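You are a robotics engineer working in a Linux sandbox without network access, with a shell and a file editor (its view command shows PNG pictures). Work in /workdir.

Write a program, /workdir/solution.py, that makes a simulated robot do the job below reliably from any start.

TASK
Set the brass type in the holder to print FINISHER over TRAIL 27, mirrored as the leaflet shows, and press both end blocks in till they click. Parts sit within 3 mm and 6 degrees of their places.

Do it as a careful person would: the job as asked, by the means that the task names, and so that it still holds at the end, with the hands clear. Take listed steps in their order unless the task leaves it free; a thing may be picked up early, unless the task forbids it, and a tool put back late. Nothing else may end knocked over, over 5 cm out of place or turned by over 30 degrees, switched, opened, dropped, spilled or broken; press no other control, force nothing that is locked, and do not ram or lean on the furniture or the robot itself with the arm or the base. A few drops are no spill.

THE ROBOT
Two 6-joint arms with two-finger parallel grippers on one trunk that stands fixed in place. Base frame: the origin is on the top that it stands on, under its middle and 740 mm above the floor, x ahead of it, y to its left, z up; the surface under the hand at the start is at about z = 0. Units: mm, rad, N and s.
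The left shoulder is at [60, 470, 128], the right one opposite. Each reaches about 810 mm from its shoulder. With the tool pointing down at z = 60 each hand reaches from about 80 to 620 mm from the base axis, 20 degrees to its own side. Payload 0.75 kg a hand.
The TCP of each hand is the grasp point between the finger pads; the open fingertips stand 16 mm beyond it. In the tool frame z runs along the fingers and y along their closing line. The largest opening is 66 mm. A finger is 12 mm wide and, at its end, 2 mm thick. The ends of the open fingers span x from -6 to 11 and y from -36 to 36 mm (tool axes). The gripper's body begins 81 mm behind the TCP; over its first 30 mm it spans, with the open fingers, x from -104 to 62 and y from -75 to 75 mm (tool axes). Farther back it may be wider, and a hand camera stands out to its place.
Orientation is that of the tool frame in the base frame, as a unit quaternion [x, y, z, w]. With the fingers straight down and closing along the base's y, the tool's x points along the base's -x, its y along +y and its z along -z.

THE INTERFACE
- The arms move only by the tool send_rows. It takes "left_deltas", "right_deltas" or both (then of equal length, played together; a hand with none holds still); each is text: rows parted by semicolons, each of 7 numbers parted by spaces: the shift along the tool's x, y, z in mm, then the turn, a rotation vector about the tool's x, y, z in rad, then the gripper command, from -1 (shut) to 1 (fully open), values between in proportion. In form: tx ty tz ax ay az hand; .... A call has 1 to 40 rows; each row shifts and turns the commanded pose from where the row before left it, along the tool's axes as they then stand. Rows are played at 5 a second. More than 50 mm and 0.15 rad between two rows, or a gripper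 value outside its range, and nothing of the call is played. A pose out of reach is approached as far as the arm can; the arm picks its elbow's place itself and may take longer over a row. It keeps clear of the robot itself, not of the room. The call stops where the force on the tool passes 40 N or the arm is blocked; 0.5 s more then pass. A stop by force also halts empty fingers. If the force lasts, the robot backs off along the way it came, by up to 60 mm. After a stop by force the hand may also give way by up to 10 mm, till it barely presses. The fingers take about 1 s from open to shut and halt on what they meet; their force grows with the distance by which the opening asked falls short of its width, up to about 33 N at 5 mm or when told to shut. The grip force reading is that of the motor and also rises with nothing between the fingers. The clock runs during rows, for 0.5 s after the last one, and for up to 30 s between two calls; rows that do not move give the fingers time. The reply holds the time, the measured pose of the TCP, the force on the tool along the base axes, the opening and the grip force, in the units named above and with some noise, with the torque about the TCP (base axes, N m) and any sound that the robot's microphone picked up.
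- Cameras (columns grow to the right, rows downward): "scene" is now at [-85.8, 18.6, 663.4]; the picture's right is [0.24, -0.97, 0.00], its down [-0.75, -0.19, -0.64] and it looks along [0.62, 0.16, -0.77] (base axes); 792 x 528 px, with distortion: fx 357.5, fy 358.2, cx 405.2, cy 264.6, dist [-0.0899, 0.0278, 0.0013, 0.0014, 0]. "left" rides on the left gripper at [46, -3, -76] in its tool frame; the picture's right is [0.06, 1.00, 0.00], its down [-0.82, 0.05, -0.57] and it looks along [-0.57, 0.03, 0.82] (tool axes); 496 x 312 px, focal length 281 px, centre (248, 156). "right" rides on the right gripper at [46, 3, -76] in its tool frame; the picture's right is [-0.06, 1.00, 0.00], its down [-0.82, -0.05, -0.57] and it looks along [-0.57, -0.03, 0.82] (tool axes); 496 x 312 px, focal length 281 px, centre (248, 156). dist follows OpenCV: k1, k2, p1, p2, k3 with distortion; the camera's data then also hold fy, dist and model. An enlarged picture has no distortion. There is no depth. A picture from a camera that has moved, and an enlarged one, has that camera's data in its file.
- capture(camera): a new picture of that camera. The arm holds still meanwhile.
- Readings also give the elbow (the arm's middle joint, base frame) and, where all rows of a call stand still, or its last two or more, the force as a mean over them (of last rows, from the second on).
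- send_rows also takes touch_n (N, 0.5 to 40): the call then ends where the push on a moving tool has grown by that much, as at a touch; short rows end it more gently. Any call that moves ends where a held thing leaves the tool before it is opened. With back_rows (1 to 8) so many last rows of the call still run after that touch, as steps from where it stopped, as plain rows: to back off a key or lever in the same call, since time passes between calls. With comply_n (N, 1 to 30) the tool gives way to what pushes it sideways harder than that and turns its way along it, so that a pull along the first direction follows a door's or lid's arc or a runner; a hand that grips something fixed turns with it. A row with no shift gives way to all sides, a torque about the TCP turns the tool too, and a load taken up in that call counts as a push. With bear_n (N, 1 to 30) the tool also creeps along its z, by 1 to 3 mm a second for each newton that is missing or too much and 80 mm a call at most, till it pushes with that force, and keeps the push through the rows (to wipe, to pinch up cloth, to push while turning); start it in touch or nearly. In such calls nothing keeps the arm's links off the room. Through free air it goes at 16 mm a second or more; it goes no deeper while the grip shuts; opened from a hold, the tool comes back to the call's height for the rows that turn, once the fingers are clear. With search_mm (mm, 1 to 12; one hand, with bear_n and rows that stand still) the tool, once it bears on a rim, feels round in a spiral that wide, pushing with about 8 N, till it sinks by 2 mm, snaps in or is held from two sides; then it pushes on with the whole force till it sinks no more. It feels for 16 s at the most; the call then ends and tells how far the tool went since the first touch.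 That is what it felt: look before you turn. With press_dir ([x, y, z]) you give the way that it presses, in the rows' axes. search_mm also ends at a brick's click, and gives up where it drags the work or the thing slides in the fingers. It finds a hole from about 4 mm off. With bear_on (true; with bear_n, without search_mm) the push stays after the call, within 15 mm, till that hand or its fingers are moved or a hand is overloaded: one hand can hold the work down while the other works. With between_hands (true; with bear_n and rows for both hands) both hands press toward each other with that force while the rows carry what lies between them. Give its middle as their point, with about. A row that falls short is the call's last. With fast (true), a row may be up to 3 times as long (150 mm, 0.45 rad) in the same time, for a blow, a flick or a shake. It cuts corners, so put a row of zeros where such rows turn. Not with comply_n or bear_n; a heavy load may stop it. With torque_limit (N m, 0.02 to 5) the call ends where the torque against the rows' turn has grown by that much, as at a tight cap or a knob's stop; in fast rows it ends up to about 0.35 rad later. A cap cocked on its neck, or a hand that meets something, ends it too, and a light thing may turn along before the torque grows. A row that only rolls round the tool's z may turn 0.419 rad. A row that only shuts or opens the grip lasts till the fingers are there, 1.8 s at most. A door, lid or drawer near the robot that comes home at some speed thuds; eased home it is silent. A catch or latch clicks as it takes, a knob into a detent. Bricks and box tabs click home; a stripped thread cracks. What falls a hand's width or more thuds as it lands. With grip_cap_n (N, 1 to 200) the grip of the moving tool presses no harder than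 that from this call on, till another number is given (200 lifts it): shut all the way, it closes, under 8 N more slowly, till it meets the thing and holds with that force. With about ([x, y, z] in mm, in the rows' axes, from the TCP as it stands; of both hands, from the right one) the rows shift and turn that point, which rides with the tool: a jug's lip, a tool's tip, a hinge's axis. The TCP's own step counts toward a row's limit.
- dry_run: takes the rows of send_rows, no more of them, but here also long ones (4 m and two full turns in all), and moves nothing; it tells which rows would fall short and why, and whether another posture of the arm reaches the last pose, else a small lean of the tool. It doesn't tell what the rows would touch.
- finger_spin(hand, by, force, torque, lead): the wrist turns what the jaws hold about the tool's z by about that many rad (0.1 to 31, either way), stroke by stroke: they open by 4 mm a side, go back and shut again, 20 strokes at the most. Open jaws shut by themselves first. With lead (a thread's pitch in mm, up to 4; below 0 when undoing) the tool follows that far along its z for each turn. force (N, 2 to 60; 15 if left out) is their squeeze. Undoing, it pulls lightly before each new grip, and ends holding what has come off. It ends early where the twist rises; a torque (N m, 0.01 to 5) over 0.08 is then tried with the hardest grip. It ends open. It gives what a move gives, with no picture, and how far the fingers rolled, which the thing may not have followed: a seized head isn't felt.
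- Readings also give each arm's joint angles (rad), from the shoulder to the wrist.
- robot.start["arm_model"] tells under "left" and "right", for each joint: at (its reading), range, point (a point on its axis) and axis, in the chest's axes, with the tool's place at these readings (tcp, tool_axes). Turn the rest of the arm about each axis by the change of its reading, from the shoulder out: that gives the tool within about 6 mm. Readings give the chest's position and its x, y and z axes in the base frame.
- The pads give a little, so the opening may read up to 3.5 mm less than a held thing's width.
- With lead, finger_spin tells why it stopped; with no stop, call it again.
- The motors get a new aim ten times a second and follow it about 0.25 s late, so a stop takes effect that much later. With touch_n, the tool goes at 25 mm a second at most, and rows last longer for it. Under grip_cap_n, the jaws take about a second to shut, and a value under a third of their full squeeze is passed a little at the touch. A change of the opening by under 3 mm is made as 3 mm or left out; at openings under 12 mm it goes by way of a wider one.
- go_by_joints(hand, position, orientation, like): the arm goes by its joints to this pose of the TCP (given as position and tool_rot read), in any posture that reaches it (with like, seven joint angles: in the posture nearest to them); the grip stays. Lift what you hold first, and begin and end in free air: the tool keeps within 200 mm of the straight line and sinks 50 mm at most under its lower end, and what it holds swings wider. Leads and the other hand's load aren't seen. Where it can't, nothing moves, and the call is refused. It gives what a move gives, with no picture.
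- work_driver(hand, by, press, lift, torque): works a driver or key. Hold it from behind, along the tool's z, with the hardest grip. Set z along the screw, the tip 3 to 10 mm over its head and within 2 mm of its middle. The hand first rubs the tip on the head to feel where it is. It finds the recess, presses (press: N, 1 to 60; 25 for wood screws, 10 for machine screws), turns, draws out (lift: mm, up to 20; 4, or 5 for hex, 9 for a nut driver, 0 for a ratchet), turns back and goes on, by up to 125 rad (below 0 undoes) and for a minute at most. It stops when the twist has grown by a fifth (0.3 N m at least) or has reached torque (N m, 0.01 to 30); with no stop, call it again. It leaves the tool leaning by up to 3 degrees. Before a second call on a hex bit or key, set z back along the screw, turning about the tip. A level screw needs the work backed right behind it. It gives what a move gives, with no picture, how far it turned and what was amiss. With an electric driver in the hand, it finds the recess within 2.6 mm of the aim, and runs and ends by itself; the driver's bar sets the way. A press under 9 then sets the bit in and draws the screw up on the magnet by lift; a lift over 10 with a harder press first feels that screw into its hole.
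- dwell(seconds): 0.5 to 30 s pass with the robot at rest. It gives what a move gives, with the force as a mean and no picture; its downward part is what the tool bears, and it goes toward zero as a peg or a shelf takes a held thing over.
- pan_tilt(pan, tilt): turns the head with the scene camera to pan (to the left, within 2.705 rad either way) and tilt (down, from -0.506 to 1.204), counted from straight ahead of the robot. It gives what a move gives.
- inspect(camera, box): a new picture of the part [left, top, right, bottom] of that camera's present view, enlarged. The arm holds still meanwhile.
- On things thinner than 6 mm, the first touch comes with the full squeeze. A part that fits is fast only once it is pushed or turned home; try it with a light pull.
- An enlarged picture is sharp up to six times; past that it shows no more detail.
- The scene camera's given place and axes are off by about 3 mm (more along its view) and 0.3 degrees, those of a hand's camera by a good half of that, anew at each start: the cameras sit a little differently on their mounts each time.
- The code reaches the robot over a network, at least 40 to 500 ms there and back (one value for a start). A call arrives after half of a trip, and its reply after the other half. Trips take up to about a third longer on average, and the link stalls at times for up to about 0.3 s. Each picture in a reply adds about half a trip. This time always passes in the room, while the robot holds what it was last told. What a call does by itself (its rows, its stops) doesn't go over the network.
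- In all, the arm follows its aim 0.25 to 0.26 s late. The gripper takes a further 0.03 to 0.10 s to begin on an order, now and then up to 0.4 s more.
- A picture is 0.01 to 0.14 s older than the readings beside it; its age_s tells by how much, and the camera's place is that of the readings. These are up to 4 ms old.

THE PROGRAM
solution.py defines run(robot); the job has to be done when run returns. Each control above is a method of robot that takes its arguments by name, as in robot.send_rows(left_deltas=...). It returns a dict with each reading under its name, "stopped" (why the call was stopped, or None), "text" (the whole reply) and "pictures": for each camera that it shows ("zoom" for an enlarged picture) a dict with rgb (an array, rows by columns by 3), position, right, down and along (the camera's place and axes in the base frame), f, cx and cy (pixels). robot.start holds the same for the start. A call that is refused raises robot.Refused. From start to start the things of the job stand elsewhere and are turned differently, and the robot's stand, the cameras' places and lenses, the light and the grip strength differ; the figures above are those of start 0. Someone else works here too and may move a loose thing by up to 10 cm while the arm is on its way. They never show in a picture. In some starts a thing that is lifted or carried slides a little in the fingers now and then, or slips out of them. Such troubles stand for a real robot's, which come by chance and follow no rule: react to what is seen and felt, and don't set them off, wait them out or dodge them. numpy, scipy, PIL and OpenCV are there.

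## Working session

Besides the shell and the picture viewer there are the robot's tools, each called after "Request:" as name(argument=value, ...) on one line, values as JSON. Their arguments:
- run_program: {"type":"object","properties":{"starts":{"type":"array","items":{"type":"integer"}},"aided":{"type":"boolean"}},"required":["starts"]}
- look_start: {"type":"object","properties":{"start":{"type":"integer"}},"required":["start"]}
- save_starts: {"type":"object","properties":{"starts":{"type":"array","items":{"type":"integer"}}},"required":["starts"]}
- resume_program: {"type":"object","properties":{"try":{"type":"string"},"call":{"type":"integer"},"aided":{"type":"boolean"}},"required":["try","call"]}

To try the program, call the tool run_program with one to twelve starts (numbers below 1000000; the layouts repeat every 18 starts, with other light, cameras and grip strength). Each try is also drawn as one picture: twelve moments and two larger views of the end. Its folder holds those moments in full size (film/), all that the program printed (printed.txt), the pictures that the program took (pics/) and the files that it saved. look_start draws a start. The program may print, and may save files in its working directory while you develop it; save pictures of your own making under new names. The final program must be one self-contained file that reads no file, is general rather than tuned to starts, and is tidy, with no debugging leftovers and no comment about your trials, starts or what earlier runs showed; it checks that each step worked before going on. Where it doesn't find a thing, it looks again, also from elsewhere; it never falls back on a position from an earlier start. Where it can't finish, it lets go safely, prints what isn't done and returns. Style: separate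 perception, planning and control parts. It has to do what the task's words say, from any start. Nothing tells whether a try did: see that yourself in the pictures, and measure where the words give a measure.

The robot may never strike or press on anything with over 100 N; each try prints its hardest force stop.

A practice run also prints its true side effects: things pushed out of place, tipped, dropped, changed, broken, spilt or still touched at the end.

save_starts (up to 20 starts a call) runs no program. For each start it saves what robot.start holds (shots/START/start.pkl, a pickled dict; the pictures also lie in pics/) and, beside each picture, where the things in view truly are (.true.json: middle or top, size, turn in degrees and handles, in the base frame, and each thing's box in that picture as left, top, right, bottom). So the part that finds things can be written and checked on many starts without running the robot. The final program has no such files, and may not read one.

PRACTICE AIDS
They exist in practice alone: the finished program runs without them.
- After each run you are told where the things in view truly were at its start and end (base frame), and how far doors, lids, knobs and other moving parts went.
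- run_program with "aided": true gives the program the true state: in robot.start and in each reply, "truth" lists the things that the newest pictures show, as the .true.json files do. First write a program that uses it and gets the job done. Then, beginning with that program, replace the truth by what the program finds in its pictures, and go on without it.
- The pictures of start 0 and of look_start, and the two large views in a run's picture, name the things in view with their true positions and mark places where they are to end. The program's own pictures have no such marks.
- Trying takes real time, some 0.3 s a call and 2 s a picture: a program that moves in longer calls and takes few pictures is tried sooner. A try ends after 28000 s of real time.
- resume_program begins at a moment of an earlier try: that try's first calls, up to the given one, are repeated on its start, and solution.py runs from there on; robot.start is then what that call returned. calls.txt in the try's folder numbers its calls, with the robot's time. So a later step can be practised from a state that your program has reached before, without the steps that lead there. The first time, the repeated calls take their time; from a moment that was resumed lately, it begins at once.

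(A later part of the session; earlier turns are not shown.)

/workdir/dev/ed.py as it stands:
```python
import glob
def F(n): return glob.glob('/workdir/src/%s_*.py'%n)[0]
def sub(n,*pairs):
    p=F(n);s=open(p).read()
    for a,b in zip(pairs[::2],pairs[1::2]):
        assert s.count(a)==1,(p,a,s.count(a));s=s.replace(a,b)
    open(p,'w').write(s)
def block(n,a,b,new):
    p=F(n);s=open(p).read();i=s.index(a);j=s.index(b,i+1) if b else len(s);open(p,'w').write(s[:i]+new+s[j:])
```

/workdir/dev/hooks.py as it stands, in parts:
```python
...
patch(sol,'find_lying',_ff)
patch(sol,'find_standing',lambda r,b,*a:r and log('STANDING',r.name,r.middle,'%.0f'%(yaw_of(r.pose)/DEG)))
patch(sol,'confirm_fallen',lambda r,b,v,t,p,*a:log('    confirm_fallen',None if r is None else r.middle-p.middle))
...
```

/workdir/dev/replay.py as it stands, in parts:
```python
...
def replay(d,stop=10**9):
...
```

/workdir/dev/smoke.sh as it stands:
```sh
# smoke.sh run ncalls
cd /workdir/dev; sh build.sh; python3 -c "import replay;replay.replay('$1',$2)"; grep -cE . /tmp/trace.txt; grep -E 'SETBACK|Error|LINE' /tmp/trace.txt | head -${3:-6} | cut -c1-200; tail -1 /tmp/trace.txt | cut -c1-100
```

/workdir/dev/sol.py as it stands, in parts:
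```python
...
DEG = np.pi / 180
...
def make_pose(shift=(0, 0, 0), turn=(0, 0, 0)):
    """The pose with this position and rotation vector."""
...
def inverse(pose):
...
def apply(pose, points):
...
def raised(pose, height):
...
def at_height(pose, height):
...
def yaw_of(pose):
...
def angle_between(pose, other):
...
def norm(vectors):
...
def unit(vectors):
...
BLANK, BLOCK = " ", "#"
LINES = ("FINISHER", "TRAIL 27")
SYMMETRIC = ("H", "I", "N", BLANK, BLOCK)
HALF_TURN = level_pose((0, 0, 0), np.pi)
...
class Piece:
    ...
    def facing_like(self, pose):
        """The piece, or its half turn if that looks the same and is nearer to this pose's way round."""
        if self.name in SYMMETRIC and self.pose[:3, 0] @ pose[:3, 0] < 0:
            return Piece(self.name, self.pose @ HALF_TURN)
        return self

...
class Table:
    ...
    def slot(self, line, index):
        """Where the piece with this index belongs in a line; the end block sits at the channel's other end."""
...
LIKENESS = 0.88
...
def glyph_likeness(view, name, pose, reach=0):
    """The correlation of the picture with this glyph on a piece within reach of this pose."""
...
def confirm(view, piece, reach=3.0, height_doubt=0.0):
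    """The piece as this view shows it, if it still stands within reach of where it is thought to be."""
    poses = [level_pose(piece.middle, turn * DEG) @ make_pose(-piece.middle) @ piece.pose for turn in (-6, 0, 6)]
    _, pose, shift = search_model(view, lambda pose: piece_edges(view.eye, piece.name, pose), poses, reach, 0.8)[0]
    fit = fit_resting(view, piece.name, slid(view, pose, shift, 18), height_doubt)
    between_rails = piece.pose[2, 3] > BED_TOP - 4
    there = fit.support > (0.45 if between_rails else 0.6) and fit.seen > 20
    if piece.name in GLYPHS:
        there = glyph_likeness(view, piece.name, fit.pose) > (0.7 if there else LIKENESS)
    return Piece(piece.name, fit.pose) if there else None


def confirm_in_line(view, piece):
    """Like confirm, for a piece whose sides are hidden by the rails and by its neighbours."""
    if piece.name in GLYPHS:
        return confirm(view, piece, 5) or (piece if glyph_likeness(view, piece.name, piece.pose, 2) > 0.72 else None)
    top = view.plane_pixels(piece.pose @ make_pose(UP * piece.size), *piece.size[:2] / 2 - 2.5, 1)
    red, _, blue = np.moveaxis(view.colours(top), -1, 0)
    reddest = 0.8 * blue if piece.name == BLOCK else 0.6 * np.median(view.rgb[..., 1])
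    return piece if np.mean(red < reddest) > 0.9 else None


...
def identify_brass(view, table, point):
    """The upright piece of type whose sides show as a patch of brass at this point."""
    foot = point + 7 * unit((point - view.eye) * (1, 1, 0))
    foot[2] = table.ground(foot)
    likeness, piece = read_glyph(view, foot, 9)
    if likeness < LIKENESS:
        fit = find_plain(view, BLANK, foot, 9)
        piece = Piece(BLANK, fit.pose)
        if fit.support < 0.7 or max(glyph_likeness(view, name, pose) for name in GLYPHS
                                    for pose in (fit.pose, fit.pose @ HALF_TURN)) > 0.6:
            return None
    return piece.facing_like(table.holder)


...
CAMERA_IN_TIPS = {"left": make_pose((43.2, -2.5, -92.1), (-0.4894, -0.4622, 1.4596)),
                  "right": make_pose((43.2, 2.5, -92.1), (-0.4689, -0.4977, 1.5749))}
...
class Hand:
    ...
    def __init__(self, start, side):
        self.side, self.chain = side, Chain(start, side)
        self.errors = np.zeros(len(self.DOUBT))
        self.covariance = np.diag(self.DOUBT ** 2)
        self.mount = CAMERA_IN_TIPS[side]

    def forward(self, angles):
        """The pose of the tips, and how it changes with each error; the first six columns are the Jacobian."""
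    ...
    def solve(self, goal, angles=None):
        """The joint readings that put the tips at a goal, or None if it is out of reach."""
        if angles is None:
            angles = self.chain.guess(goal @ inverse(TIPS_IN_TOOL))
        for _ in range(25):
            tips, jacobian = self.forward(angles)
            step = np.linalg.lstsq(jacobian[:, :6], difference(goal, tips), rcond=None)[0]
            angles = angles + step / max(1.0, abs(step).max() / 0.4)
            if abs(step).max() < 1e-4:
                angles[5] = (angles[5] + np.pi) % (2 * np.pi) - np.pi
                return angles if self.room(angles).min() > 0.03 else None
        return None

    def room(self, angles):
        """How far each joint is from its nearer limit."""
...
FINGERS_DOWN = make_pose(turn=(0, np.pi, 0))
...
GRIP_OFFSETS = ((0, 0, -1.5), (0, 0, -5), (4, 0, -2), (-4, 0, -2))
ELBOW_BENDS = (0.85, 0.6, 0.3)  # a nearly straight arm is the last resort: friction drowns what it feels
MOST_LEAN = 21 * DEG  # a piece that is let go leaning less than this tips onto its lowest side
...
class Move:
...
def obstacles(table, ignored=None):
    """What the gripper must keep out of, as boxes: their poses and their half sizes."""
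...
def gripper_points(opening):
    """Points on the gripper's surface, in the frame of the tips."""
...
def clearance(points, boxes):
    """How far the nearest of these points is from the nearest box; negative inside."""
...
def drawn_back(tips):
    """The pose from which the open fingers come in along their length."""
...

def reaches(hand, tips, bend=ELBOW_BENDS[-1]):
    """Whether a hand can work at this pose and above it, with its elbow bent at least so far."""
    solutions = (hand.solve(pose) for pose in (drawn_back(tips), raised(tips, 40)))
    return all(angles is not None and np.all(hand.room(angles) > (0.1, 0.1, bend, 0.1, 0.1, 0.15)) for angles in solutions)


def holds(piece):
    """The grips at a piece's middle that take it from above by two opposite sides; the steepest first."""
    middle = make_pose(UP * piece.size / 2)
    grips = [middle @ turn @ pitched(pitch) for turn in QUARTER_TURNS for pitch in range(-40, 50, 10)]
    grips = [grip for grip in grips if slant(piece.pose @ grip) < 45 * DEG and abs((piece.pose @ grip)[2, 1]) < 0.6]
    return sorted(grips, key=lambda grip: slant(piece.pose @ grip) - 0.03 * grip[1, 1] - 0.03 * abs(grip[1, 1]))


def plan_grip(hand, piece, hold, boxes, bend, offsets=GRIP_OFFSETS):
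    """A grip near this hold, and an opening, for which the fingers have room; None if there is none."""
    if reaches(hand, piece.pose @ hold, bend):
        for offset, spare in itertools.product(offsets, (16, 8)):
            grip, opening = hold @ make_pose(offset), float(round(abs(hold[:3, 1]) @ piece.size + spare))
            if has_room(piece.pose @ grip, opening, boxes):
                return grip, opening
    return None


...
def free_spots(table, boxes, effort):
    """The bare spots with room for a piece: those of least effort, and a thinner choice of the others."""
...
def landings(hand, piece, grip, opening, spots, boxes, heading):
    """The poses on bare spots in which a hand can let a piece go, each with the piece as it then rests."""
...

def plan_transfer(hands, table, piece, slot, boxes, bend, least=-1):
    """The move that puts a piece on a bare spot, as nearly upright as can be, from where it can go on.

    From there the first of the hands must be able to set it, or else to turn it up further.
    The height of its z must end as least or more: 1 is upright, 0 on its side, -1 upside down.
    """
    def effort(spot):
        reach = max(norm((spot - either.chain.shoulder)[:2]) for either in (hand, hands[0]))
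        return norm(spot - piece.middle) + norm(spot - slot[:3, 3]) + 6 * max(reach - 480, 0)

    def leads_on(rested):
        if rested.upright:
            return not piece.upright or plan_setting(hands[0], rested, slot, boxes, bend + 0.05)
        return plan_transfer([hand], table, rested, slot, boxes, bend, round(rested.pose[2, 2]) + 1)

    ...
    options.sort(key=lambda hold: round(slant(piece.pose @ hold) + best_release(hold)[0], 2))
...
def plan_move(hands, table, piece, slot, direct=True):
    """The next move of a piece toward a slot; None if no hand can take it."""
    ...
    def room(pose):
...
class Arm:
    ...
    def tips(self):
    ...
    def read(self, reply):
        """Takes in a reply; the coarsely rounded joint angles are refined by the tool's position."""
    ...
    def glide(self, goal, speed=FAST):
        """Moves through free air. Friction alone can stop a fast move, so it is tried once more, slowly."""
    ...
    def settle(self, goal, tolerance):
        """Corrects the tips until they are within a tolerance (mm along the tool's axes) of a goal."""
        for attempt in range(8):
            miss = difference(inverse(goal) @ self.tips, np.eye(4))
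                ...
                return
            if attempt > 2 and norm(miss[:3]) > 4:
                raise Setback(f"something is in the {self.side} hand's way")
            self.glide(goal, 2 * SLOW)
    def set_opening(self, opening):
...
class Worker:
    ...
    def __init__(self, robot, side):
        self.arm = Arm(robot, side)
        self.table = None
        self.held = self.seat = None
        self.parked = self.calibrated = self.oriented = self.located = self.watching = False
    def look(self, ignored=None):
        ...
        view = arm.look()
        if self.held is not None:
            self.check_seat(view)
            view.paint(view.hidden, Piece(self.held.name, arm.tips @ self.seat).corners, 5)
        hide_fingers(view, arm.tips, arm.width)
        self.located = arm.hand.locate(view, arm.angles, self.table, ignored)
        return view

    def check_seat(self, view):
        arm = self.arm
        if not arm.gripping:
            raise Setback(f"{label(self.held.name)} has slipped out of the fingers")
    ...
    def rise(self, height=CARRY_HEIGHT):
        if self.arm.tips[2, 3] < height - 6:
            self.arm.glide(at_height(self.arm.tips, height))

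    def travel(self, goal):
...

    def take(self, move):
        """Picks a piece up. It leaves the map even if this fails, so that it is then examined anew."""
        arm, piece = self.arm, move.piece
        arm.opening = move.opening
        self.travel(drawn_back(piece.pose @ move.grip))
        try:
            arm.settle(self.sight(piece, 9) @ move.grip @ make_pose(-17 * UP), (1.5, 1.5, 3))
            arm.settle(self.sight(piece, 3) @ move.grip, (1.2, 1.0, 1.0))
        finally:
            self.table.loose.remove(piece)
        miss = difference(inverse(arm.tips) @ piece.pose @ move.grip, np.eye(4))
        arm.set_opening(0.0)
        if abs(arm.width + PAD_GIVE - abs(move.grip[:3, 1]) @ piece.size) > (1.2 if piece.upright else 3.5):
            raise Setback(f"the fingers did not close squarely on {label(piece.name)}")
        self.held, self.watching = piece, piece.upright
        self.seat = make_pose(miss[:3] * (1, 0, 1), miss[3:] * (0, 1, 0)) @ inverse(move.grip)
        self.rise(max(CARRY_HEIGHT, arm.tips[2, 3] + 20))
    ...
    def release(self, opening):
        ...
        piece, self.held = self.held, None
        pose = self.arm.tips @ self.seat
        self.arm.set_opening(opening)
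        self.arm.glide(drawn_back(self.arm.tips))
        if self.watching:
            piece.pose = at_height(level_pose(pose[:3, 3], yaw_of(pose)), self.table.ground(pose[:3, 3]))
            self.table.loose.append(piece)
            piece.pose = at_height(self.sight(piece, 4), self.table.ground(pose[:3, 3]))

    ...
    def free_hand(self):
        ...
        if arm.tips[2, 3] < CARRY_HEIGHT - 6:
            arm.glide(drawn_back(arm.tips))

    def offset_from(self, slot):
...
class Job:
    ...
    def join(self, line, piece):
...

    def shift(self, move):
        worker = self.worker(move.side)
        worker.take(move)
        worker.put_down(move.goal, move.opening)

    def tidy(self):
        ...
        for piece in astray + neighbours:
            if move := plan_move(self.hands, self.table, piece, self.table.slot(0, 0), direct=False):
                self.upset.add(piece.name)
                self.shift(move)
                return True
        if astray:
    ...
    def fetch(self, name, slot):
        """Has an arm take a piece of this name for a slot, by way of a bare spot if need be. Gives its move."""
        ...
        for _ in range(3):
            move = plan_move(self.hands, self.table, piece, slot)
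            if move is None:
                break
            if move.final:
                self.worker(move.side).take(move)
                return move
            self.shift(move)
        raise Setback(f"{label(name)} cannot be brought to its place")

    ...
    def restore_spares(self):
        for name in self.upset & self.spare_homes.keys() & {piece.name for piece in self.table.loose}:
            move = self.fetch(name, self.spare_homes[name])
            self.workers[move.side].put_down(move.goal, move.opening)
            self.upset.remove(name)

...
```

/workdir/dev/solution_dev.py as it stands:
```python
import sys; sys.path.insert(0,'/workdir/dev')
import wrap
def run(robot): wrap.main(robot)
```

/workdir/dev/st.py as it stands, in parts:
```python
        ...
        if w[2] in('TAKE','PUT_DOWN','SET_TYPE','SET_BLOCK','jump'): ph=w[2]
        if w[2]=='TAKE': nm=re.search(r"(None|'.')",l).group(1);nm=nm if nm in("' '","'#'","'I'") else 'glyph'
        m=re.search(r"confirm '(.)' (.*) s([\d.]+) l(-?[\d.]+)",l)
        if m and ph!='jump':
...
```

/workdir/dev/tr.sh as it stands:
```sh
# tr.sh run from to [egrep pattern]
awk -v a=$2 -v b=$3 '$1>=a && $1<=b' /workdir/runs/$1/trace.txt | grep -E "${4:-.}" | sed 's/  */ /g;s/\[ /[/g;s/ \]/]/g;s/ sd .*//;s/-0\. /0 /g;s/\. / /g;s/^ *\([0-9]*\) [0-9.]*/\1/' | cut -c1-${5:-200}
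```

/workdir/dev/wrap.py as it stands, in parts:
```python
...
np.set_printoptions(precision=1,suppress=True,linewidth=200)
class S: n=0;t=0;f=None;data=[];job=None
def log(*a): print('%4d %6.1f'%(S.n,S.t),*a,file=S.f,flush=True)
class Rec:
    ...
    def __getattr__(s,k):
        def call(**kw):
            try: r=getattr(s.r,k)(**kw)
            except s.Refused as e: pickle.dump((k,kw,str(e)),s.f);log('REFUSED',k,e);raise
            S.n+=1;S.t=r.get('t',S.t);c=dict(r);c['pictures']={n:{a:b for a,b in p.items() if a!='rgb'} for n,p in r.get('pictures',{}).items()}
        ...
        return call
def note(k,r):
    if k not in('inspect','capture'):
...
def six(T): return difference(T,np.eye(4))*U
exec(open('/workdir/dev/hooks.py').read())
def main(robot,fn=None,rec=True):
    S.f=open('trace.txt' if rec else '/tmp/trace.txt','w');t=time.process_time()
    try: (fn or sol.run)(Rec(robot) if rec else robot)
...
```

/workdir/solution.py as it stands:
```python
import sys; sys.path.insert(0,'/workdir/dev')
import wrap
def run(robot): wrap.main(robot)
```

```bash
cd /workdir/dev; cat > /tmp/t.py <<'E'
import sys;sys.path.insert(0,'/workdir/dev')
import replay,pickle
from sol import *
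j=replay.replay('019_start16',250);a=j.workers['right'].arm;h=a.hand
np.set_printoptions(precision=2)
print(a.angles,h.solve(a.tips),h.solve(drawn_back(a.tips)),h.solve(drawn_back(a.tips),a.angles));print(h.chain.limits.T,h.chain.shoulder,a.tips[:3,2],h.errors[:6])
for r in (130,150,170,190,210,230): print(r,[None if (q:=h.solve(make_pose((h.chain.shoulder[0]+r,h.chain.shoulder[1],z))@FINGERS_DOWN)) is None else q[[1,2,4]].round(2).tolist() for z in (16,45,68,120)])
E
python3 /tmp/t.py;sh tr.sh 019_start14 552 561 . 130
```

```text
[ 1.46  0.91  0.89 -0.13  1.84 -0.08] [ 1.46  0.91  0.89 -0.13  1.84 -0.08] None None
[[-3.05 -1.82  0.03 -3.05 -1.83 -3.05]
 [ 3.05  1.22  3.11  3.05  2.2   3.05]] [  60.  -469.9  128.2] [-0.   -0.5  -0.87] [-0.02  0.01 -0.01  0.06  0.02 -0.05]
130 [[-0.57, 2.8, 0.89], [-0.66, 2.73, 1.05], [-0.72, 2.67, 1.16], [-0.78, 2.53, 1.38]]
150 [[-0.47, 2.75, 0.85], [-0.57, 2.68, 1.01], [-0.62, 2.63, 1.12], [-0.7, 2.48, 1.34]]
170 [[-0.39, 2.69, 0.83], [-0.48, 2.63, 0.98], [-0.54, 2.58, 1.08], [-0.62, 2.44, 1.3]]
190 [[-0.31, 2.63, 0.81], [-0.4, 2.57, 0.95], [-0.45, 2.52, 1.06], [-0.54, 2.39, 1.27]]
210 [[-0.24, 2.56, 0.81], [-0.33, 2.51, 0.94], [-0.38, 2.47, 1.04], [-0.46, 2.34, 1.25]]
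230 [[-0.18, 2.5, 0.81], [-0.26, 2.45, 0.93], [-0.31, 2.41, 1.03], [-0.39, 2.28, 1.23]]
552 glide l [300.1 539.9 200.] miss [-1.8 -0.5 -0.1 -0.1 -0.2 -0.] F12
553 jump l [-0.6 -0.4 1 0 0.1 -0.2]
553 TAKE right '7' [413.4 -36.3 16.5] up [0 0 1.] -> [200 0 0.] up [0 0 1.] pitch 10/10 31.0 
554 glide r [405.4 -32.1 68.] miss [-0.3 -0.6 -1.4 0.1 0.2 0.] F26
555 loc n57 s0.86 [-0.5 -0.1 -0.8 0 0 0.2]
555 confirm '7' [0.1 -0.3 0.3 0 0 -0.5] s1.00 l0.94
556 glide r [410.3 -34.7 35.1] miss [-0.7 -0.1 -1.1 0.1 -0.2 -0.3] F8
557 loc n26 s0.62 [0 -0.1 -0.1 0 0 0.]
557 confirm '7' [-0.3 0.1 -0.4 0 0 0.6] s0.97 l0.93
558 glide r [413 -35.9 17.9] miss [-2.2 -0.5 1.4 -0.1 -0.1 0.1] F6
559 glide r [413 -35.9 17.9] miss [-1.2 -0.4 0.6 0 -0.1 0.2] F26
560 glide r [413 -35.9 17.9] miss [-1.3 0.4 1.2 -0.2 -0.1 0.1] F27
561 glide r [413 -35.9 17.9] miss [0.2 -3.4 -4.3 0.6 0 0.2] F7
561 SETBACK something is in the right hand's way
```

```bash
cd /workdir/dev; cat > /tmp/t.py <<'E'
import sys;sys.path.insert(0,'/workdir/dev')
import replay,pickle
from sol import *
j=replay.replay('019_start15',85);a=j.workers['left'].arm;h=a.hand;t=j.table
p=[p for p in t.loose if p.name=='N'][0];B=obstacles(t,p)
print([c[:3,3] for c in t.cartons],[c[:3,3] for c in t.trays],t.leaflet[:3,3])
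for hold in holds(p)[:4]:
    T=p.pose@hold@make_pose((0,0,-1.5));P=apply(T,gripper_points(36.))
    c=[clearance(P,(B[0][i:i+1],B[1][i:i+1])) for i in range(len(B[0]))];i=np.argmin(c)
    print(reaches(h,T,.85),h.solve(T),c[i],B[0][i][:3,3],B[1][i])
E
python3 /tmp/t.py; python3 pm.py 1 792 019_start15:7
```

```text
[] [array([286. , 424.7,  -0. ]), array([316.7, -97.5,  -0. ])] [641.6 132.5 119.2]
False [ 0.4 -0.3  2.6 -0.1  0.8 -0.8] 5.999998465384383 [286.  424.7  -0. ] [81. 85. 12.]
False [ 0.3 -0.4  2.6 -0.   0.8  2.2] 5.999998465384383 [286.  424.7  -0. ] [81. 85. 12.]
False [ 0.4 -0.4  2.6 -0.1  0.8 -2.4] 5.999998674410225 [286.  424.7  -0. ] [81. 85. 12.]
False [ 0.3 -0.3  2.6 -0.   0.8  0.7] 5.999998674410225 [286.  424.7  -0. ] [81. 85. 12.]
```

View /tmp/a.png

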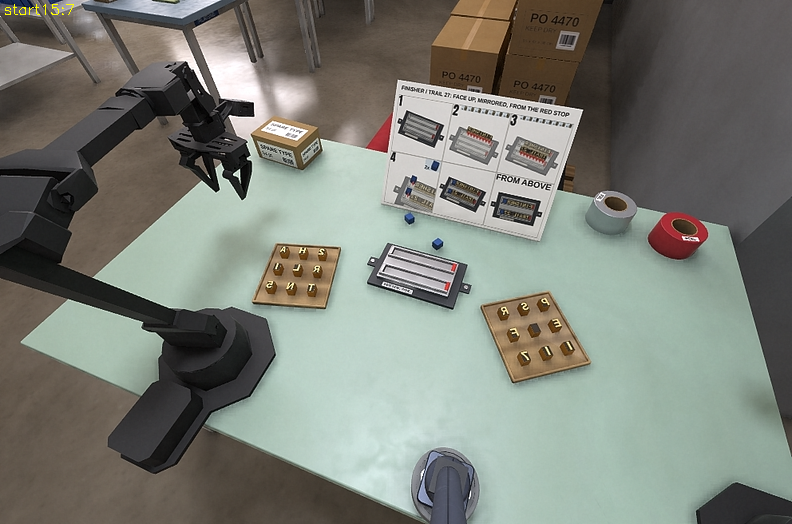

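```bash
cd /workdir/dev; cat > /tmp/e.py <<'E'
import sys;sys.path.insert(0,'/workdir/dev')
from ed import *
block(6,'def reaches','def holds','''def reaches(hand, tips, bend=ELBOW_BENDS[-1]):
    """Whether a hand can work at this pose and above it, with its elbow bent at least so far."""
    solutions = (hand.solve(pose) for pose in (drawn_back(tips), raised(tips, 40), tips))
    return all(angles is not None and angles[2] > bend and hand.room(angles).min() > 0.13 for angles in solutions)


def within_reach(hand, tips):
    """This pose, moved toward the shoulder as far as the arm needs."""
    inward = unit((hand.chain.shoulder - tips[:3, 3]) * (1, 1, 0))
    poses = (make_pose(shift * inward) @ tips for shift in (0, 5, 10, 20, 40, 80))
    return next((pose for pose in poses if hand.solve(pose) is not None), tips)


''')
sub(6,'(0.85, 0.6, 0.3)','(0.88, 0.63, 0.35)','''    if reaches(hand, piece.pose @ hold, bend):
''','''    tips = piece.pose @ hold
    failed = any(norm((tips - pose)[:3, 3]) < 8 and angle_between(tips, pose) < 6 * DEG for pose in hand.failed_grips)
    if not failed and reaches(hand, tips, bend):
''')
sub(5,'''        self.mount = CAMERA_IN_TIPS[side]
''','''        self.mount = CAMERA_IN_TIPS[side]
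        self.failed_grips = []
''','''        if angles is None:
            angles = self.chain.guess''','''        margin = 0.03 if angles is None else -0.02
        if angles is None:
            angles = self.chain.guess''','.min() > 0.03','.min() > margin')
sub(1,'SYMMETRIC = ("H", "I", "N", BLANK, BLOCK)','SYMMETRIC = ("H", "I", "N", BLANK, BLOCK, None)',
'self.pose[:3, 0] @ pose[:3, 0] < 0','(self.pose * pose)[:3, :2].sum() < 0')
sub('5b','return piece.facing_like(table.holder)','return piece')
sub(3,'''        there = glyph_likeness(view, piece.name, fit.pose) > (0.7 if there else LIKENESS)
''','''        there = glyph_likeness(view, piece.name, fit.pose) > (min(0.7, 1.5 - fit.support) if there else LIKENESS)
''')
sub(7,'''        for attempt in range(8):''','''        far_off = 0
        for _ in range(8):''','''            if attempt > 2 and norm(miss[:3]) > 4:
''','''            far_off = far_off + 1 if norm(miss[:3]) > 4 else 0
            if far_off > 3:
''')
sub(8,'''            self.arm.glide(at_height(self.arm.tips, height))
''','''            self.arm.glide(within_reach(self.arm.hand, at_height(self.arm.tips, height)))

    def draw_back(self):
        self.arm.glide(within_reach(self.arm.hand, drawn_back(self.arm.tips)))
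''','        self.arm.glide(drawn_back(self.arm.tips))\n','        self.draw_back()\n','            arm.glide(drawn_back(arm.tips))\n','            self.draw_back()\n',
'''        arm.opening = move.opening
''','''        arm.opening = move.opening
        arm.hand.failed_grips.append(piece.pose @ move.grip)
''','''        self.held, self.watching = piece, piece.upright
''','''        arm.hand.failed_grips.pop()
        self.held, self.watching = piece, piece.upright
''','''        pose = self.arm.tips @ self.seat
''','''        piece.pose = pose = self.arm.tips @ self.seat
''','''        if self.held is not None:
            arm.set_opening(0.0)
        if self.held is not None and arm.gripping:
            self.watching = False
            boxes, opening = obstacles(self.table), float(round(arm.width) + 16)
            spots = free_spots(self.table, boxes, lambda spot: norm(spot - self.held.middle))
            found = landings(arm.hand, self.held, inverse(self.seat), opening, spots, boxes, yaw_of(self.table.holder))
            self.put_down(next(found, [self.held.pose])[0], opening)
        self.held = None
''','''        if self.held is not None:
            origin, self.held.pose = self.held.pose, arm.tips @ self.seat
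            arm.set_opening(0.0)
            if arm.gripping:
                self.watching, opening = False, float(round(arm.width) + 16)
                self.put_down(plan_landing(arm.hand, self.table, self.held, inverse(self.seat), opening, origin), opening)
        self.held = None
''','''        self.table = None
        self.filled''','''        self.table = self.handled = None
        self.filled''','''                self.table.loose.append(piece)
            if not self.lacking''','''                self.table.loose.append(piece.facing_like(self.handled.pose if self.handled else self.table.holder))
            if not self.lacking''','''    def shift(self, move):
        worker = self.worker(move.side)
        worker.take(move)
        worker.put_down(move.goal, move.opening)
''','''    def take(self, move):
        self.handled = move.piece
        self.worker(move.side).take(move)

    def put_down(self, move):
        self.workers[move.side].put_down(move.goal, move.opening)

    def plan(self, piece, slot, direct=True):
        """The piece's next move. A grip that has failed is tried again only if there is no other."""
        move = plan_move(self.hands, self.table, piece, slot, direct)
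        if move is None and any(hand.failed_grips for hand in self.hands):
            for hand in self.hands:
                hand.failed_grips.clear()
            return self.plan(piece, slot, direct)
        return move
''','''            if move := plan_move(self.hands, self.table, piece, self.table.slot(0, 0), direct=False):
                self.upset.add(piece.name)
                self.shift(move)
''','''            if move := self.plan(piece, self.table.slot(0, 0), direct=False):
                self.upset.add(piece.name)
                self.take(move)
                self.put_down(move)
''','''            move = plan_move(self.hands, self.table, piece, slot)
            if move is None:
                break
            if move.final:
                self.worker(move.side).take(move)
                return move
            self.shift(move)
''','''            move = self.plan(piece, slot)
            if move is None:
                break
            self.take(move)
            if move.final:
                return move
            self.put_down(move)
''','''            move = self.fetch(name, self.spare_homes[name])
            self.workers[move.side].put_down(move.goal, move.opening)
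''','''            self.put_down(self.fetch(name, self.spare_homes[name]))
''')
sub(6,'def plan_transfer','''def plan_landing(hand, table, piece, grip, opening, origin):
    """Where to put down a held piece: on the nearest bare spot, or else where it came from."""
    boxes = obstacles(table)
    spots = free_spots(table, boxes, lambda spot: norm(spot - piece.middle))
    return next(landings(hand, piece, grip, opening, spots, boxes, yaw_of(table.holder)), [origin])[0]


def plan_transfer''')
s=open('/workdir/dev/wrap.py').read()
s=s.replace("class S: n=0;","class S: drop=0;rng=None;n=0;").replace("""        def call(**kw):
""","""        def call(**kw):
            if S.drop and k=='send_rows': kw=stress(kw)
""").replace("def note(k,r):","""def stress(kw):
    (key,rows),=kw.items();rows=[r.split() for r in rows.split(';')];w=S.job.workers[key[:-7]];a=w.arm
    if S.rng is None: S.rng=np.random.default_rng()
    z0,z1=a.tips[2,3],a.commanded[2,3]-16
    if w.held is None or a.opening or len(rows)<6 or z1<55 or S.rng.random()>S.drop*(1 if z0>55 else .6)*(1 if w.watching else .3): return kw
    k=int(S.rng.integers(0 if z0>55 else 3,len(rows)))
    for r in rows[k:]: r[6]='%.3f'%((a.width+12)/33-1)
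    log('DROP',repr(w.held.name),k,len(rows))
    return {key:';'.join(' '.join(r) for r in (rows+[['0']*6+[rows[-1][6]]]*2+[['0']*6+['-1']]*4)[:40])}
def note(k,r):""")
open('/workdir/dev/wrap.py','w').write(s)
E
python3 /tmp/e.py && sh smoke.sh 019_start9 120; cat > solution_stress.py <<'E'
import sys; sys.path.insert(0,'/workdir/dev')
import wrap
wrap.S.drop=.15
def run(robot): wrap.main(robot,quiet=True)
E
python3 - <<'E'
s=open('/workdir/dev/wrap.py').read()
s=s.replace("def main(robot,fn=None,rec=True):\n","def main(robot,fn=None,rec=True,quiet=False):\n    if quiet: sol.print=lambda s:s.startswith('Setback') or print(s[:40])\n")
open('/workdir/dev/wrap.py','w').write(s)
E
cp solution_stress.py ../solution.py; sed -i 's/wrap.main(robot)/wrap.main(robot,quiet=True)/' solution_dev.py; python3 -c "
import replay,wrap
j=replay.replay('019_start9',43);wrap.S.drop=9;w=j.workers['left'];print(w.held and w.held.name);print(wrap.stress({'left_deltas':';'.join(['1 0 0 0 0 0 -1']*6)}))"
```

```text
153
 120    0.0   glide l [374.4 468.2  68. ] miss [ 0.2  0.5 -0.9 -0.1 -0.  -0.2] F10
F
{'left_deltas': '1 0 0 0 0 0 -1;1 0 0 0 0 0 -1;1 0 0 0 0 0 -1;1 0 0 0 0 0 -1;1 0 0 0 0 0 -1;1 0 0 0 0 0 -1'}
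```

Request:
run_program(starts=[15,16,1,2])

```text
start 15: the program ran to its end; ended at 1678 s after 1079 calls; force stops 0; side effects: none; picture: runs/020_start15/film.png
truly, at the start (base frame, mm): letter f type middle [292.0, -57.0, 18.0], turned -57.0 degrees; letter i type middle [277.0, 468.0, 18.0], turned -75.0 degrees; letter n type middle [240.0, 412.0, 18.0], turned -75.0 degrees; letter i type middle [275.0, -122.0, 18.0], turned -57.0 degrees; letter s type middle [359.0, -68.0, 18.0], turned -57.0 degrees; letter h type middle [337.0, 438.0, 18.0], turned -75.0 degrees; letter e type middle [342.0, -133.0, 18.0], turned -57.0 degrees; letter r type middle [300.0, 382.0, 18.0], turned -75.0 degrees; letter t type middle [252.0, 368.0, 18.0], turned -75.0 degrees; letter r type middle [334.0, -30.0, 18.0], turned -57.0 degrees; letter a type middle [325.0, 481.0, 18.0], turned -75.0 degrees; letter i type middle [300.0, -160.0, 18.0], turned -57.0 degrees; letter l type middle [288.0, 425.0, 18.0], turned -75.0 degrees; blank space type middle [317.0, -95.0, 17.0], turned -57.0 degrees; figure two type middle [348.0, 395.0, 18.0], turned -75.0 degrees; figure seven type middle [251.0, -85.0, 18.0], turned -57.0 degrees
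truly, at the end (base frame, mm): letter f type middle [407.0, 107.0, 34.0], turned -90.0 degrees; letter i type middle [353.0, 152.0, 34.0], turned -90.0 degrees; letter n type middle [407.0, 137.0, 34.0], turned -90.0 degrees; letter i type middle [407.0, 122.0, 34.0], turned -90.0 degrees; letter s type middle [407.0, 167.0, 34.0], turned -90.0 degrees; letter h type middle [407.0, 182.0, 34.0], turned -90.0 degrees; letter e type middle [407.0, 197.0, 34.0], turned -90.0 degrees; letter r type middle [407.0, 212.0, 34.0], turned -90.0 degrees; letter t type middle [353.0, 107.0, 34.0], turned -90.0 degrees; letter r type middle [353.0, 122.0, 34.0], turned -90.0 degrees; letter a type middle [353.0, 137.0, 34.0], turned -90.0 degrees; letter i type middle [407.0, 152.0, 34.0], turned 90.0 degrees; letter l type middle [353.0, 167.0, 34.0], turned -90.0 degrees; blank space type middle [353.0, 182.0, 33.0], turned -90.0 degrees; figure two type middle [353.0, 197.0, 34.0], turned -90.0 degrees; figure seven type middle [353.0, 212.0, 34.0], turned -90.0 degrees
Both lines are set and both end blocks h

start 16: the program ran to its end; ended at 1186 s after 767 calls; force stops 0; side effects: none; picture: runs/020_start16/film.png
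truly, at the start (base frame, mm): letter f type middle [141.0, -179.0, 18.0], turned -110.0 degrees; letter i type middle [210.0, 292.0, 18.0], turned -85.0 degrees; letter n type middle [164.0, 243.0, 18.0], turned -85.0 degrees; letter i type middle [78.0, -204.0, 18.0], turned -110.0 degrees; letter s type middle [172.0, -238.0, 18.0], turned -110.0 degrees; letter h type middle [263.0, 251.0, 18.0], turned -85.0 degrees; letter e type middle [110.0, -263.0, 18.0], turned -110.0 degrees; letter r type middle [217.0, 202.0, 18.0], turned -85.0 degrees; letter t type middle [167.0, 198.0, 18.0], turned -85.0 degrees; letter r type middle [188.0, -196.0, 18.0], turned -110.0 degrees; letter a type middle [259.0, 296.0, 18.0], turned -85.0 degrees; letter i type middle [63.0, -246.0, 18.0], turned -110.0 degrees; letter l type middle [213.0, 247.0, 18.0], turned -85.0 degrees; blank space type middle [125.0, -221.0, 17.0], turned -110.0 degrees; figure two type middle [267.0, 206.0, 18.0], turned -85.0 degrees; figure seven type middle [94.0, -162.0, 18.0], turned -110.0 degrees
truly, at the end (base frame, mm): letter f type middle [257.0, -43.0, 34.0], turned -90.0 degrees; letter i type middle [257.0, 3.0, 34.0], turned -90.0 degrees; letter n type middle [257.0, -13.0, 34.0], turned -90.0 degrees; letter i type middle [257.0, -28.0, 34.0], turned 90.0 degrees; letter s type middle [416.0, -121.0, 12.0], turned 4.0 degrees; letter h type middle [263.0, 251.0, 18.0], turned -85.0 degrees; letter e type middle [110.0, -263.0, 18.0], turned -110.0 degrees; letter r type middle [217.0, 202.0, 18.0], turned -85.0 degrees; letter t type middle [167.0, 198.0, 18.0], turned -85.0 degrees; letter r type middle [188.0, -196.0, 18.0], turned -110.0 degrees; letter a type middle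 [259.0, 296.0, 18.0], turned -85.0 degrees; letter i type middle [63.0, -246.0, 18.0], turned -110.0 degrees; letter l type middle [213.0, 247.0, 18.0], turned -85.0 degrees; blank space type middle [125.0, -221.0, 17.0], turned -110.0 degrees; figure two type middle [267.0, 206.0, 18.0], turned -85.0 degrees; figure seven type middle [94.0, -162.0, 18.0], turned -110.0 degrees
Not done: "SHER" of the line "FINISHER"

start 1: the program ran to its end; ended at 1904 s after 964 calls; force stops 0; side effects: none; picture: runs/020_start1/film.png
truly, at the start (base frame, mm): letter f type middle [397.0, -57.0, 18.0], turned -81.0 degrees; letter i type middle [357.0, 396.0, 18.0], turned -75.0 degrees; letter n type middle [321.0, 339.0, 18.0], turned -75.0 degrees; letter i type middle [355.0, -110.0, 18.0], turned -81.0 degrees; letter s type middle [453.0, -94.0, 18.0], turned -81.0 degrees; letter h type middle [417.0, 366.0, 18.0], turned -75.0 degrees; letter e type middle [411.0, -146.0, 18.0], turned -81.0 degrees; letter r type middle [381.0, 309.0, 18.0], turned -75.0 degrees; letter t type middle [333.0, 296.0, 18.0], turned -75.0 degrees; letter r type middle [446.0, -49.0, 18.0], turned -81.0 degrees; letter a type middle [405.0, 409.0, 18.0], turned -75.0 degrees; letter i type middle [362.0, -154.0, 18.0], turned -81.0 degrees; letter l type middle [369.0, 352.0, 18.0], turned -75.0 degrees; blank space type middle [404.0, -102.0, 17.0], turned -81.0 degrees; figure two type middle [429.0, 322.0, 18.0], turned -75.0 degrees; figure seven type middle [347.0, -65.0, 18.0], turned -81.0 degrees
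truly, at the end (base frame, mm): letter f type middle [357.0, 57.0, 34.0], turned -90.0 degrees; letter i type middle [303.0, 102.0, 34.0], turned 90.0 degrees; letter n type middle [357.0, 87.0, 34.0], turned -90.0 degrees; letter i type middle [357.0, 72.0, 34.0], turned -90.0 degrees; letter s type middle [357.0, 117.0, 34.0], turned -90.0 degrees; letter h type middle [357.0, 132.0, 34.0], turned -90.0 degrees; letter e type middle [357.0, 147.0, 34.0], turned -90.0 degrees; letter r type middle [357.0, 162.0, 34.0], turned -90.0 degrees; letter t type middle [303.0, 57.0, 34.0], turned -90.0 degrees; letter r type middle [303.0, 72.0, 34.0], turned -90.0 degrees; letter a type middle [303.0, 87.0, 34.0], turned -90.0 degrees; letter i type middle [357.0, 102.0, 34.0], turned -90.0 degrees; letter l type middle [303.0, 117.0, 34.0], turned -90.0 degrees; blank space type middle [303.0, 132.0, 33.0], turned -90.0 degrees; figure two type middle [303.0, 147.0, 34.0], turned -90.0 degrees; figure seven type middle [303.0, 162.0, 34.0], turned -90.0 degrees
Both lines are set and both end blocks h

start 2: the program ran to its end; ended at 1269 s after 753 calls; force stops 0; side effects: none; picture: runs/020_start2/film.png
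truly, at the start (base frame, mm): letter f type middle [456.0, -57.0, 18.0], turned -108.0 degrees; letter i type middle [255.0, 392.0, 18.0], turned -55.0 degrees; letter n type middle [240.0, 326.0, 18.0], turned -55.0 degrees; letter i type middle [395.0, -85.0, 18.0], turned -108.0 degrees; letter s type middle [491.0, -115.0, 18.0], turned -108.0 degrees; letter h type middle [322.0, 384.0, 18.0], turned -55.0 degrees; letter e type middle [429.0, -143.0, 18.0], turned -108.0 degrees; letter r type middle [307.0, 318.0, 18.0], turned -55.0 degrees; letter t type middle [266.0, 289.0, 18.0], turned -55.0 degrees; letter r type middle [504.0, -72.0, 18.0], turned -108.0 degrees; letter a type middle [296.0, 420.0, 18.0], turned -55.0 degrees; letter i type middle [382.0, -128.0, 18.0], turned -108.0 degrees; letter l type middle [281.0, 355.0, 18.0], turned -55.0 degrees; blank space type middle [443.0, -100.0, 17.0], turned -108.0 degrees; figure two type middle [348.0, 347.0, 18.0], turned -55.0 degrees; figure seven type middle [409.0, -42.0, 18.0], turned -108.0 degrees
truly, at the end (base frame, mm): letter f type middle [407.0, 107.0, 34.0], turned -90.0 degrees; letter i type middle [353.0, 152.0, 34.0], turned -90.0 degrees; letter n type middle [407.0, 137.0, 34.0], turned -90.0 degrees; letter i type middle [407.0, 122.0, 34.0], turned -90.0 degrees; letter s type middle [407.0, 167.0, 34.0], turned -90.0 degrees; letter h type middle [407.0, 182.0, 34.0], turned -90.0 degrees; letter e type middle [407.0, 197.0, 34.0], turned -90.0 degrees; letter r type middle [407.0, 212.0, 34.0], turned -90.0 degrees; letter t type middle [353.0, 107.0, 34.0], turned -90.0 degrees; letter r type middle [353.0, 122.0, 34.0], turned -90.0 degrees; letter a type middle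 [353.0, 137.0, 34.0], turned -90.0 degrees; letter i type middle [407.0, 152.0, 34.0], turned -90.0 degrees; letter l type middle [353.0, 167.0, 34.0], turned -90.0 degrees; blank space type middle [353.0, 182.0, 33.0], turned -90.0 degrees; figure two type middle [353.0, 197.0, 34.0], turned -90.0 degrees; figure seven type middle [353.0, 212.0, 34.0], turned -90.0 degrees
Both lines are set and both end blocks h
```

```bash
cd /workdir/dev; cat > ev.py <<'E'
"compact event list: ev.py run [from to]"
import sys,re
lo,hi=map(int,sys.argv[2:4]) if len(sys.argv)>2 else (0,1e9);out=[];hot=False
I=lambda s:','.join('%.0f'%float(x) for x in re.findall(r'-?[\d.]+',s))
F=lambda s:','.join(('%.1f'%float(x)).replace('-0.0','0').replace('0.0','0').replace('1.0','1') for x in re.findall(r'-?[\d.]+',s))
for l in open(f'/workdir/runs/{sys.argv[1]}/trace.txt'):
    w=l.split()
    if len(w)<3 or not w[0].isdigit():
        if 'Error' in l: out.append(l)
        continue
    if not lo<=int(w[0])<=hi: continue
    b=re.findall(r'\[(.*?)\]',l);n=re.search(r"None|'.'",l);n=n and n.group(0).strip("'").replace('None','?').replace(' ','_')
    if w[2]=='TAKE':
        last=n
        if hot: out.append(f"{w[3][0]}{n}>{'set' if 'final' in l else I(b[2])} p{l.split('pitch ')[1].split()[0]};");hot=False
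    elif w[2]=='SETBACK': out.append('\n'+w[0]+' '+('slip '+last if 'slipped' in l or 'left the tool' in l else ' '.join(w[3:])[:60])+':')
    elif w[2]=='SURVEY': hot=True
    elif w[2]=='FALLEN': out.append(f"{w[0]}:v{w[3]} {w[4]}"+(f" {n}@{I(b[0])} u{F(b[1])}" if b else ''))
    elif w[2]=='STANDING': out.append(f"{w[0]}:st {w[3]}@{I(b[0])}")
    elif w[2]=='PLAN': out.append('plan'+w[3][0]+w[4])
print(' '.join(out))
E
for s in 15 1 2; do python3 ev.py 020_start$s; done; python3 ev.py 020_start16 | head -8
```

```text
lF>set p-10/-10; 
52 slip I: 73:st I@263,-104,16 rI>180,-0,0 p0/-0; 
170 slip I: 191:v5 0.87 _@287,-126,16 u0,0,1 191:v5 0.10 205:v5 1.09 ?@376,164,35 u0.2,0.9,-0.4 l?>270,140,10 p23/-0; 245:v5 1.09 ?@279,141,8 u0,-1,0 l?>276,120,3 p-40/30; 291:st I@279,119,10 lI>set p0/0; 
449 slip T: 470:v5 1.11 ?@354,111,34 u0,-0.5,-0.9 l?>270,100,14 p20/-30; 
480 slip ?: 503:v5 1.06 ?@219,67,6 u-1,0,0 l?>280,84,3 p40/-30; 547:st T@280,86,10 lT>set p0/0; 
642 slip L: 663:st L@288,422,16 lL>set p-0/0; 
674 slip L: 696:v5 1.16 ?@292,382,13 u-1,0,0 l?>280,276,3 p-41/30; 736:st L@282,275,10 lL>set p0/0; 
744 slip L: 768:st L@280,277,10 lL>set p-0/0; 
945 something is in the left hand's way: 974:v5 1.23 #@483,268,10 u0,0,1 lR>280,160,0 p-0/-0; lR>set p0/0;
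rF>220,-0,0 p0/-0; 
25 slip F: 41:st F@404,-54,16 rF>220,-0,0 p0/-0; 
49 slip F: 65:st F@402,-54,16 rF>220,-0,0 p0/-0; 
102 slip F: 119:v3 1.15 ?@342,-14,9 u0,-1,0 l?>244,40,3 p-41/30; 159:st F@243,41,10 lF>set p-0/0; 
194 slip I: 221:st I@271,-58,10 lI>set p-10/-10; 
276 the I is not where it was: 296:st I@374,-126,16 rI>200,-0,0 p0/-0; 
346 slip S: 362:st S@461,-93,16 rS>200,-0,0 p0/-0; 
552 slip R: 577:st R@214,25,10 lR>set p0/0; 
627 slip I: 651:v5 1.14 ?@221,133,5 u-1,0,0 l?>240,124,3 p41/-30; 718:st I@239,124,10 lI>set p-0/0; 
772 slip _: 800:v4 0.79 _@232,-22,10 u0,0,1 l_>set p0/0;
rF>220,-0,0 p10/10; 
119 slip N: 149:v4 0.97 ?@353,226,31 u0.9,0,0.4 l?>280,180,0 p-34/30; 198:st N@280,180,10 lN>set p0/0; 
310 slip H: 332:st H@321,383,16 lH>set p0/0; 
689 an end block sits badly in the fingers: 718:v5 1.22 #@280,198,10 u0,0,1 l#>set p0/0;
rF>140,-20,0 p0/-0; 
50 slip F: 72:v2 1.05 ?@126,-24,10 u0,0,-1 r?>330,-240,17 p-39/30; 109:v5 1.12 ?@339,-240,10 u0,-1,0 r?>336,0,3 p40/-30; 145:st F@334,-2,10 lF>set p-10/-10; 
181 slip I: 205:st I@94,-186,16 rI>120,-80,0 p0/-0; 
217 slip I: 240:st I@139,-163,16 rI>140,-20,0 p-0/-0; 
311 slip I: 335:v5 0.99 ?@263,16,33 u0,0.9,0.5 l?>140,100,0 p33/-30; 373:st I@141,101,10 lI>set p-0/0; 
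375 the I is not where it was: 400:st I@104,141,10 lI>set p-0/0; 
433 slip S: 458:st S@174,-229,16 rS>140,-20,0 p-0/-0; 
486 slip S: 511:v3 1.13 ?@140,-41,8 u0,1,0 l?>130,120,10 p-2/-0; 548:v3 0.98 ?@119,120,9 u0,1,0 l?>144,100,3 p-42/30; 590:st S@145,101,10 lS>set p-10/-10; 
```

```bash
cd /workdir/dev; python3 ev.py 020_start16 591 999| head -5; sh tr.sh 020_start15 925 974 'TAKE|glide|LINE|confirm|SETB' 150 | grep -v ' 78\.\]'| head -24; sh tr.sh 020_start2 676 690 'TAKE|held|SETB'; python3 pm.py 3 496 020_start15:950,185 020_start2:689 2>&1 | tail -1; grep -c . ../runs/020_start15/calls.txt; sed -n '936,952p;180,191p' ../runs/020_start15/calls.txt | grep inspect | cut -d' ' -f1 | tr '\n' ' '
```

```text
926 glide l [407.9 226.6 36.3] miss [1 0.1 1.2 0.1 0.2 0.1] F17
929 glide l [408.2 225.5 35.9] miss [2.7 -0.6 3.5 0.6 0.7 -0.1] F17
931 glide l [408.1 224.9 34.9] miss [3.1 -0.5 1.8 0.5 0.4 -0.2] F16
932 glide l [408.1 224.9 34.9] miss [3.1 -0.6 1.6 0.3 0.7 -0.3] F10
933 glide l [408.1 224.9 34.9] miss [3 -0.4 1.5 0.2 0.6 -0.1] F13
934 glide l [408.1 224.9 34.9] miss [3.1 -0.4 1.5 0.2 0.6 -0.2] F11
935 glide l [408.1 224.9 34.9] miss [3 -0.4 1.4 0.3 0.5 -0.] F11
936 glide l [408.1 224.9 34.9] miss [3 -0.4 1.4 0.3 0.5 -0.] F14
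937 glide l [408.1 224.9 34.9] miss [2.9 -0.5 1.4 0.3 0.5 -0.1] F14
938 glide l [408.1 224.9 34.9] miss [2.9 -0.4 1.3 0.2 0.5 -0.3] F13
941 glide l [408.4 225 34.8] miss [2.2 -0.3 0.2 0.2 0.5 -0.2] F16
943 glide l [408 222.9 35.3] miss [5.3 -0.2 -0.3 0.2 0.7 -0.5] F13
944 glide l [408 222.9 35.3] miss [5.1 -0.2 0.5 0.2 0.7 -0.4] F26
945 glide l [408 222.9 35.3] miss [5 -0.2 0.3 0.3 0.7 -0.4] F20
945 SETBACK something is in the left hand's way
947 glide l [407.8 227.7 68.] miss [-2.7 0.8 -2.5 -0.6 -0.2 -0.1] F11
948 glide l [480.9 272.8 68.] miss [-1.2 0.5 -0.3 -0.1 0.1 0.3] F19
950 glide l [480.9 272.8 11.3] miss [-2.6 1.2 -0.3 -0.6 -0.4 -0.] F7
954 glide l [482.8 284.3 68.] miss [-0.2 1 -4.9 -0.6 -0.4 0.2] F11
955 glide l [300.1 540.2 200.] miss [-1.3 0.3 -4.1 -0.1 -0.8 0.1] F10
958 LINE [7, 8] F0.95? I0.91? N0.92? I0.89? S0.92? H0.93? E0.94? R0.92? T0.96? R0.94? A0.92? I0.91? L0.91? 20.91? 70.90?
974 TAKE left 'R' [407.2 215.8 30.5] up [0 0 1.] -> [280 160 0.] up [0 0 1.] pitch -0/-0 36.0 
679 TAKE left '#' [273.8 -27.9 10.] up [0 0 1.] -> [352.7 229.9 20.] up [0 0 1.] pitch -0/0 36.0 final
687 held [-0.3 0 -1.5 0.] n135 s0.97
689 held [0.4 0 -3.5 -0.9] n135 s0.96
689 SETBACK an end block sits badly in the fingers
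KeyError: 950
1079
181 182 184 185 187 188 190 191 940 942 949 951 Traceback (most recent call last):
  File "/workdir/dev/ev.py", line 16, in <module>
    elif w[2]=='SETBACK': out.append('\n'+w[0]+' '+('slip '+last if 'slipped' in l or 'left the tool' in l else ' '.join(w[3:])[:60])+':')
                                                            ^^^^
NameError: name 'last' is not defined. Did you mean: 'list'?
```

```bash
cd /workdir/dev; sed -i 's/hot=False$/hot=False/;s/out=\[\];hot=False/out=[];hot=False;last=""/' ev.py; python3 ev.py 020_start16 591 999| head -4; sh tr.sh 020_start15 912 945 'TAKE|held|offset|touch' 120;  sh tr.sh 020_start15 400 700 'LINE' 120 | head -2; python3 pm.py 3 496 020_start15:925,928,940,958 020_start2:689 020_start15:185 2>&1 | tail -1
```

```text
598 slip : 621:v3 1.14 ?@143,83,6 u1,0,0 r?>360,-156,3 p38/-30; 660:st S@359,-153,10 rS>340,-0,0 p0/-0; 
672 slip S: 690:st S@420,-119,10 planF3.8s planF3.8s 
690 the S cannot be brought to its place: planF4.1s 
913 held [0 0.1 -0.4 -0.2] n135 s0.98
915 held [0.1 0 -0.4 -1.5] n135 s0.93
918 held [1.2 -0.1 -1.9 -3.9] n135 s0.93
922 touch l [407.2 229 32.2] miss [1.1 -0.2 -0.4 0.2 0 -0.] F8
923 held [2.7 -0.7 -6.7 -1.9] n135 s0.80
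923 offset [-2.2 -0.7 6.9]
925 held [3.2 -0.8 -6.9 -3.6] n135 s0.73
927 touch l [407.9 226.6 27.3] miss [0.5 0 -3.7 0 -0.1 0.] F16
928 held [4.4 -1.1 -8.6 -5.9] n135 s0.74
928 offset [-2.7 -0.5 7.]
930 held [4.4 -1 -8.6 -5.9] n135 s0.79
939 touch l [408.1 224.9 25.9] miss [2.2 -0.6 -4.6 0 0.3 -0.2] F19
940 held [4.7 -1.3 -9.7 -6.] n135 s0.79
940 offset [-2.8 -0.7 7.4]
942 held [5.6 -0.9 -9.1 -11.6] n135 s0.80
455 LINE [8, 0] F0.95? I0.92? N0.94? I0.92? S0.93? H0.93? E0.94? R0.92?
486 LINE [8, 0] F0.95? I0.92? N0.94? I0.92? S0.93? H0.92? E0.94? R0.92?
```

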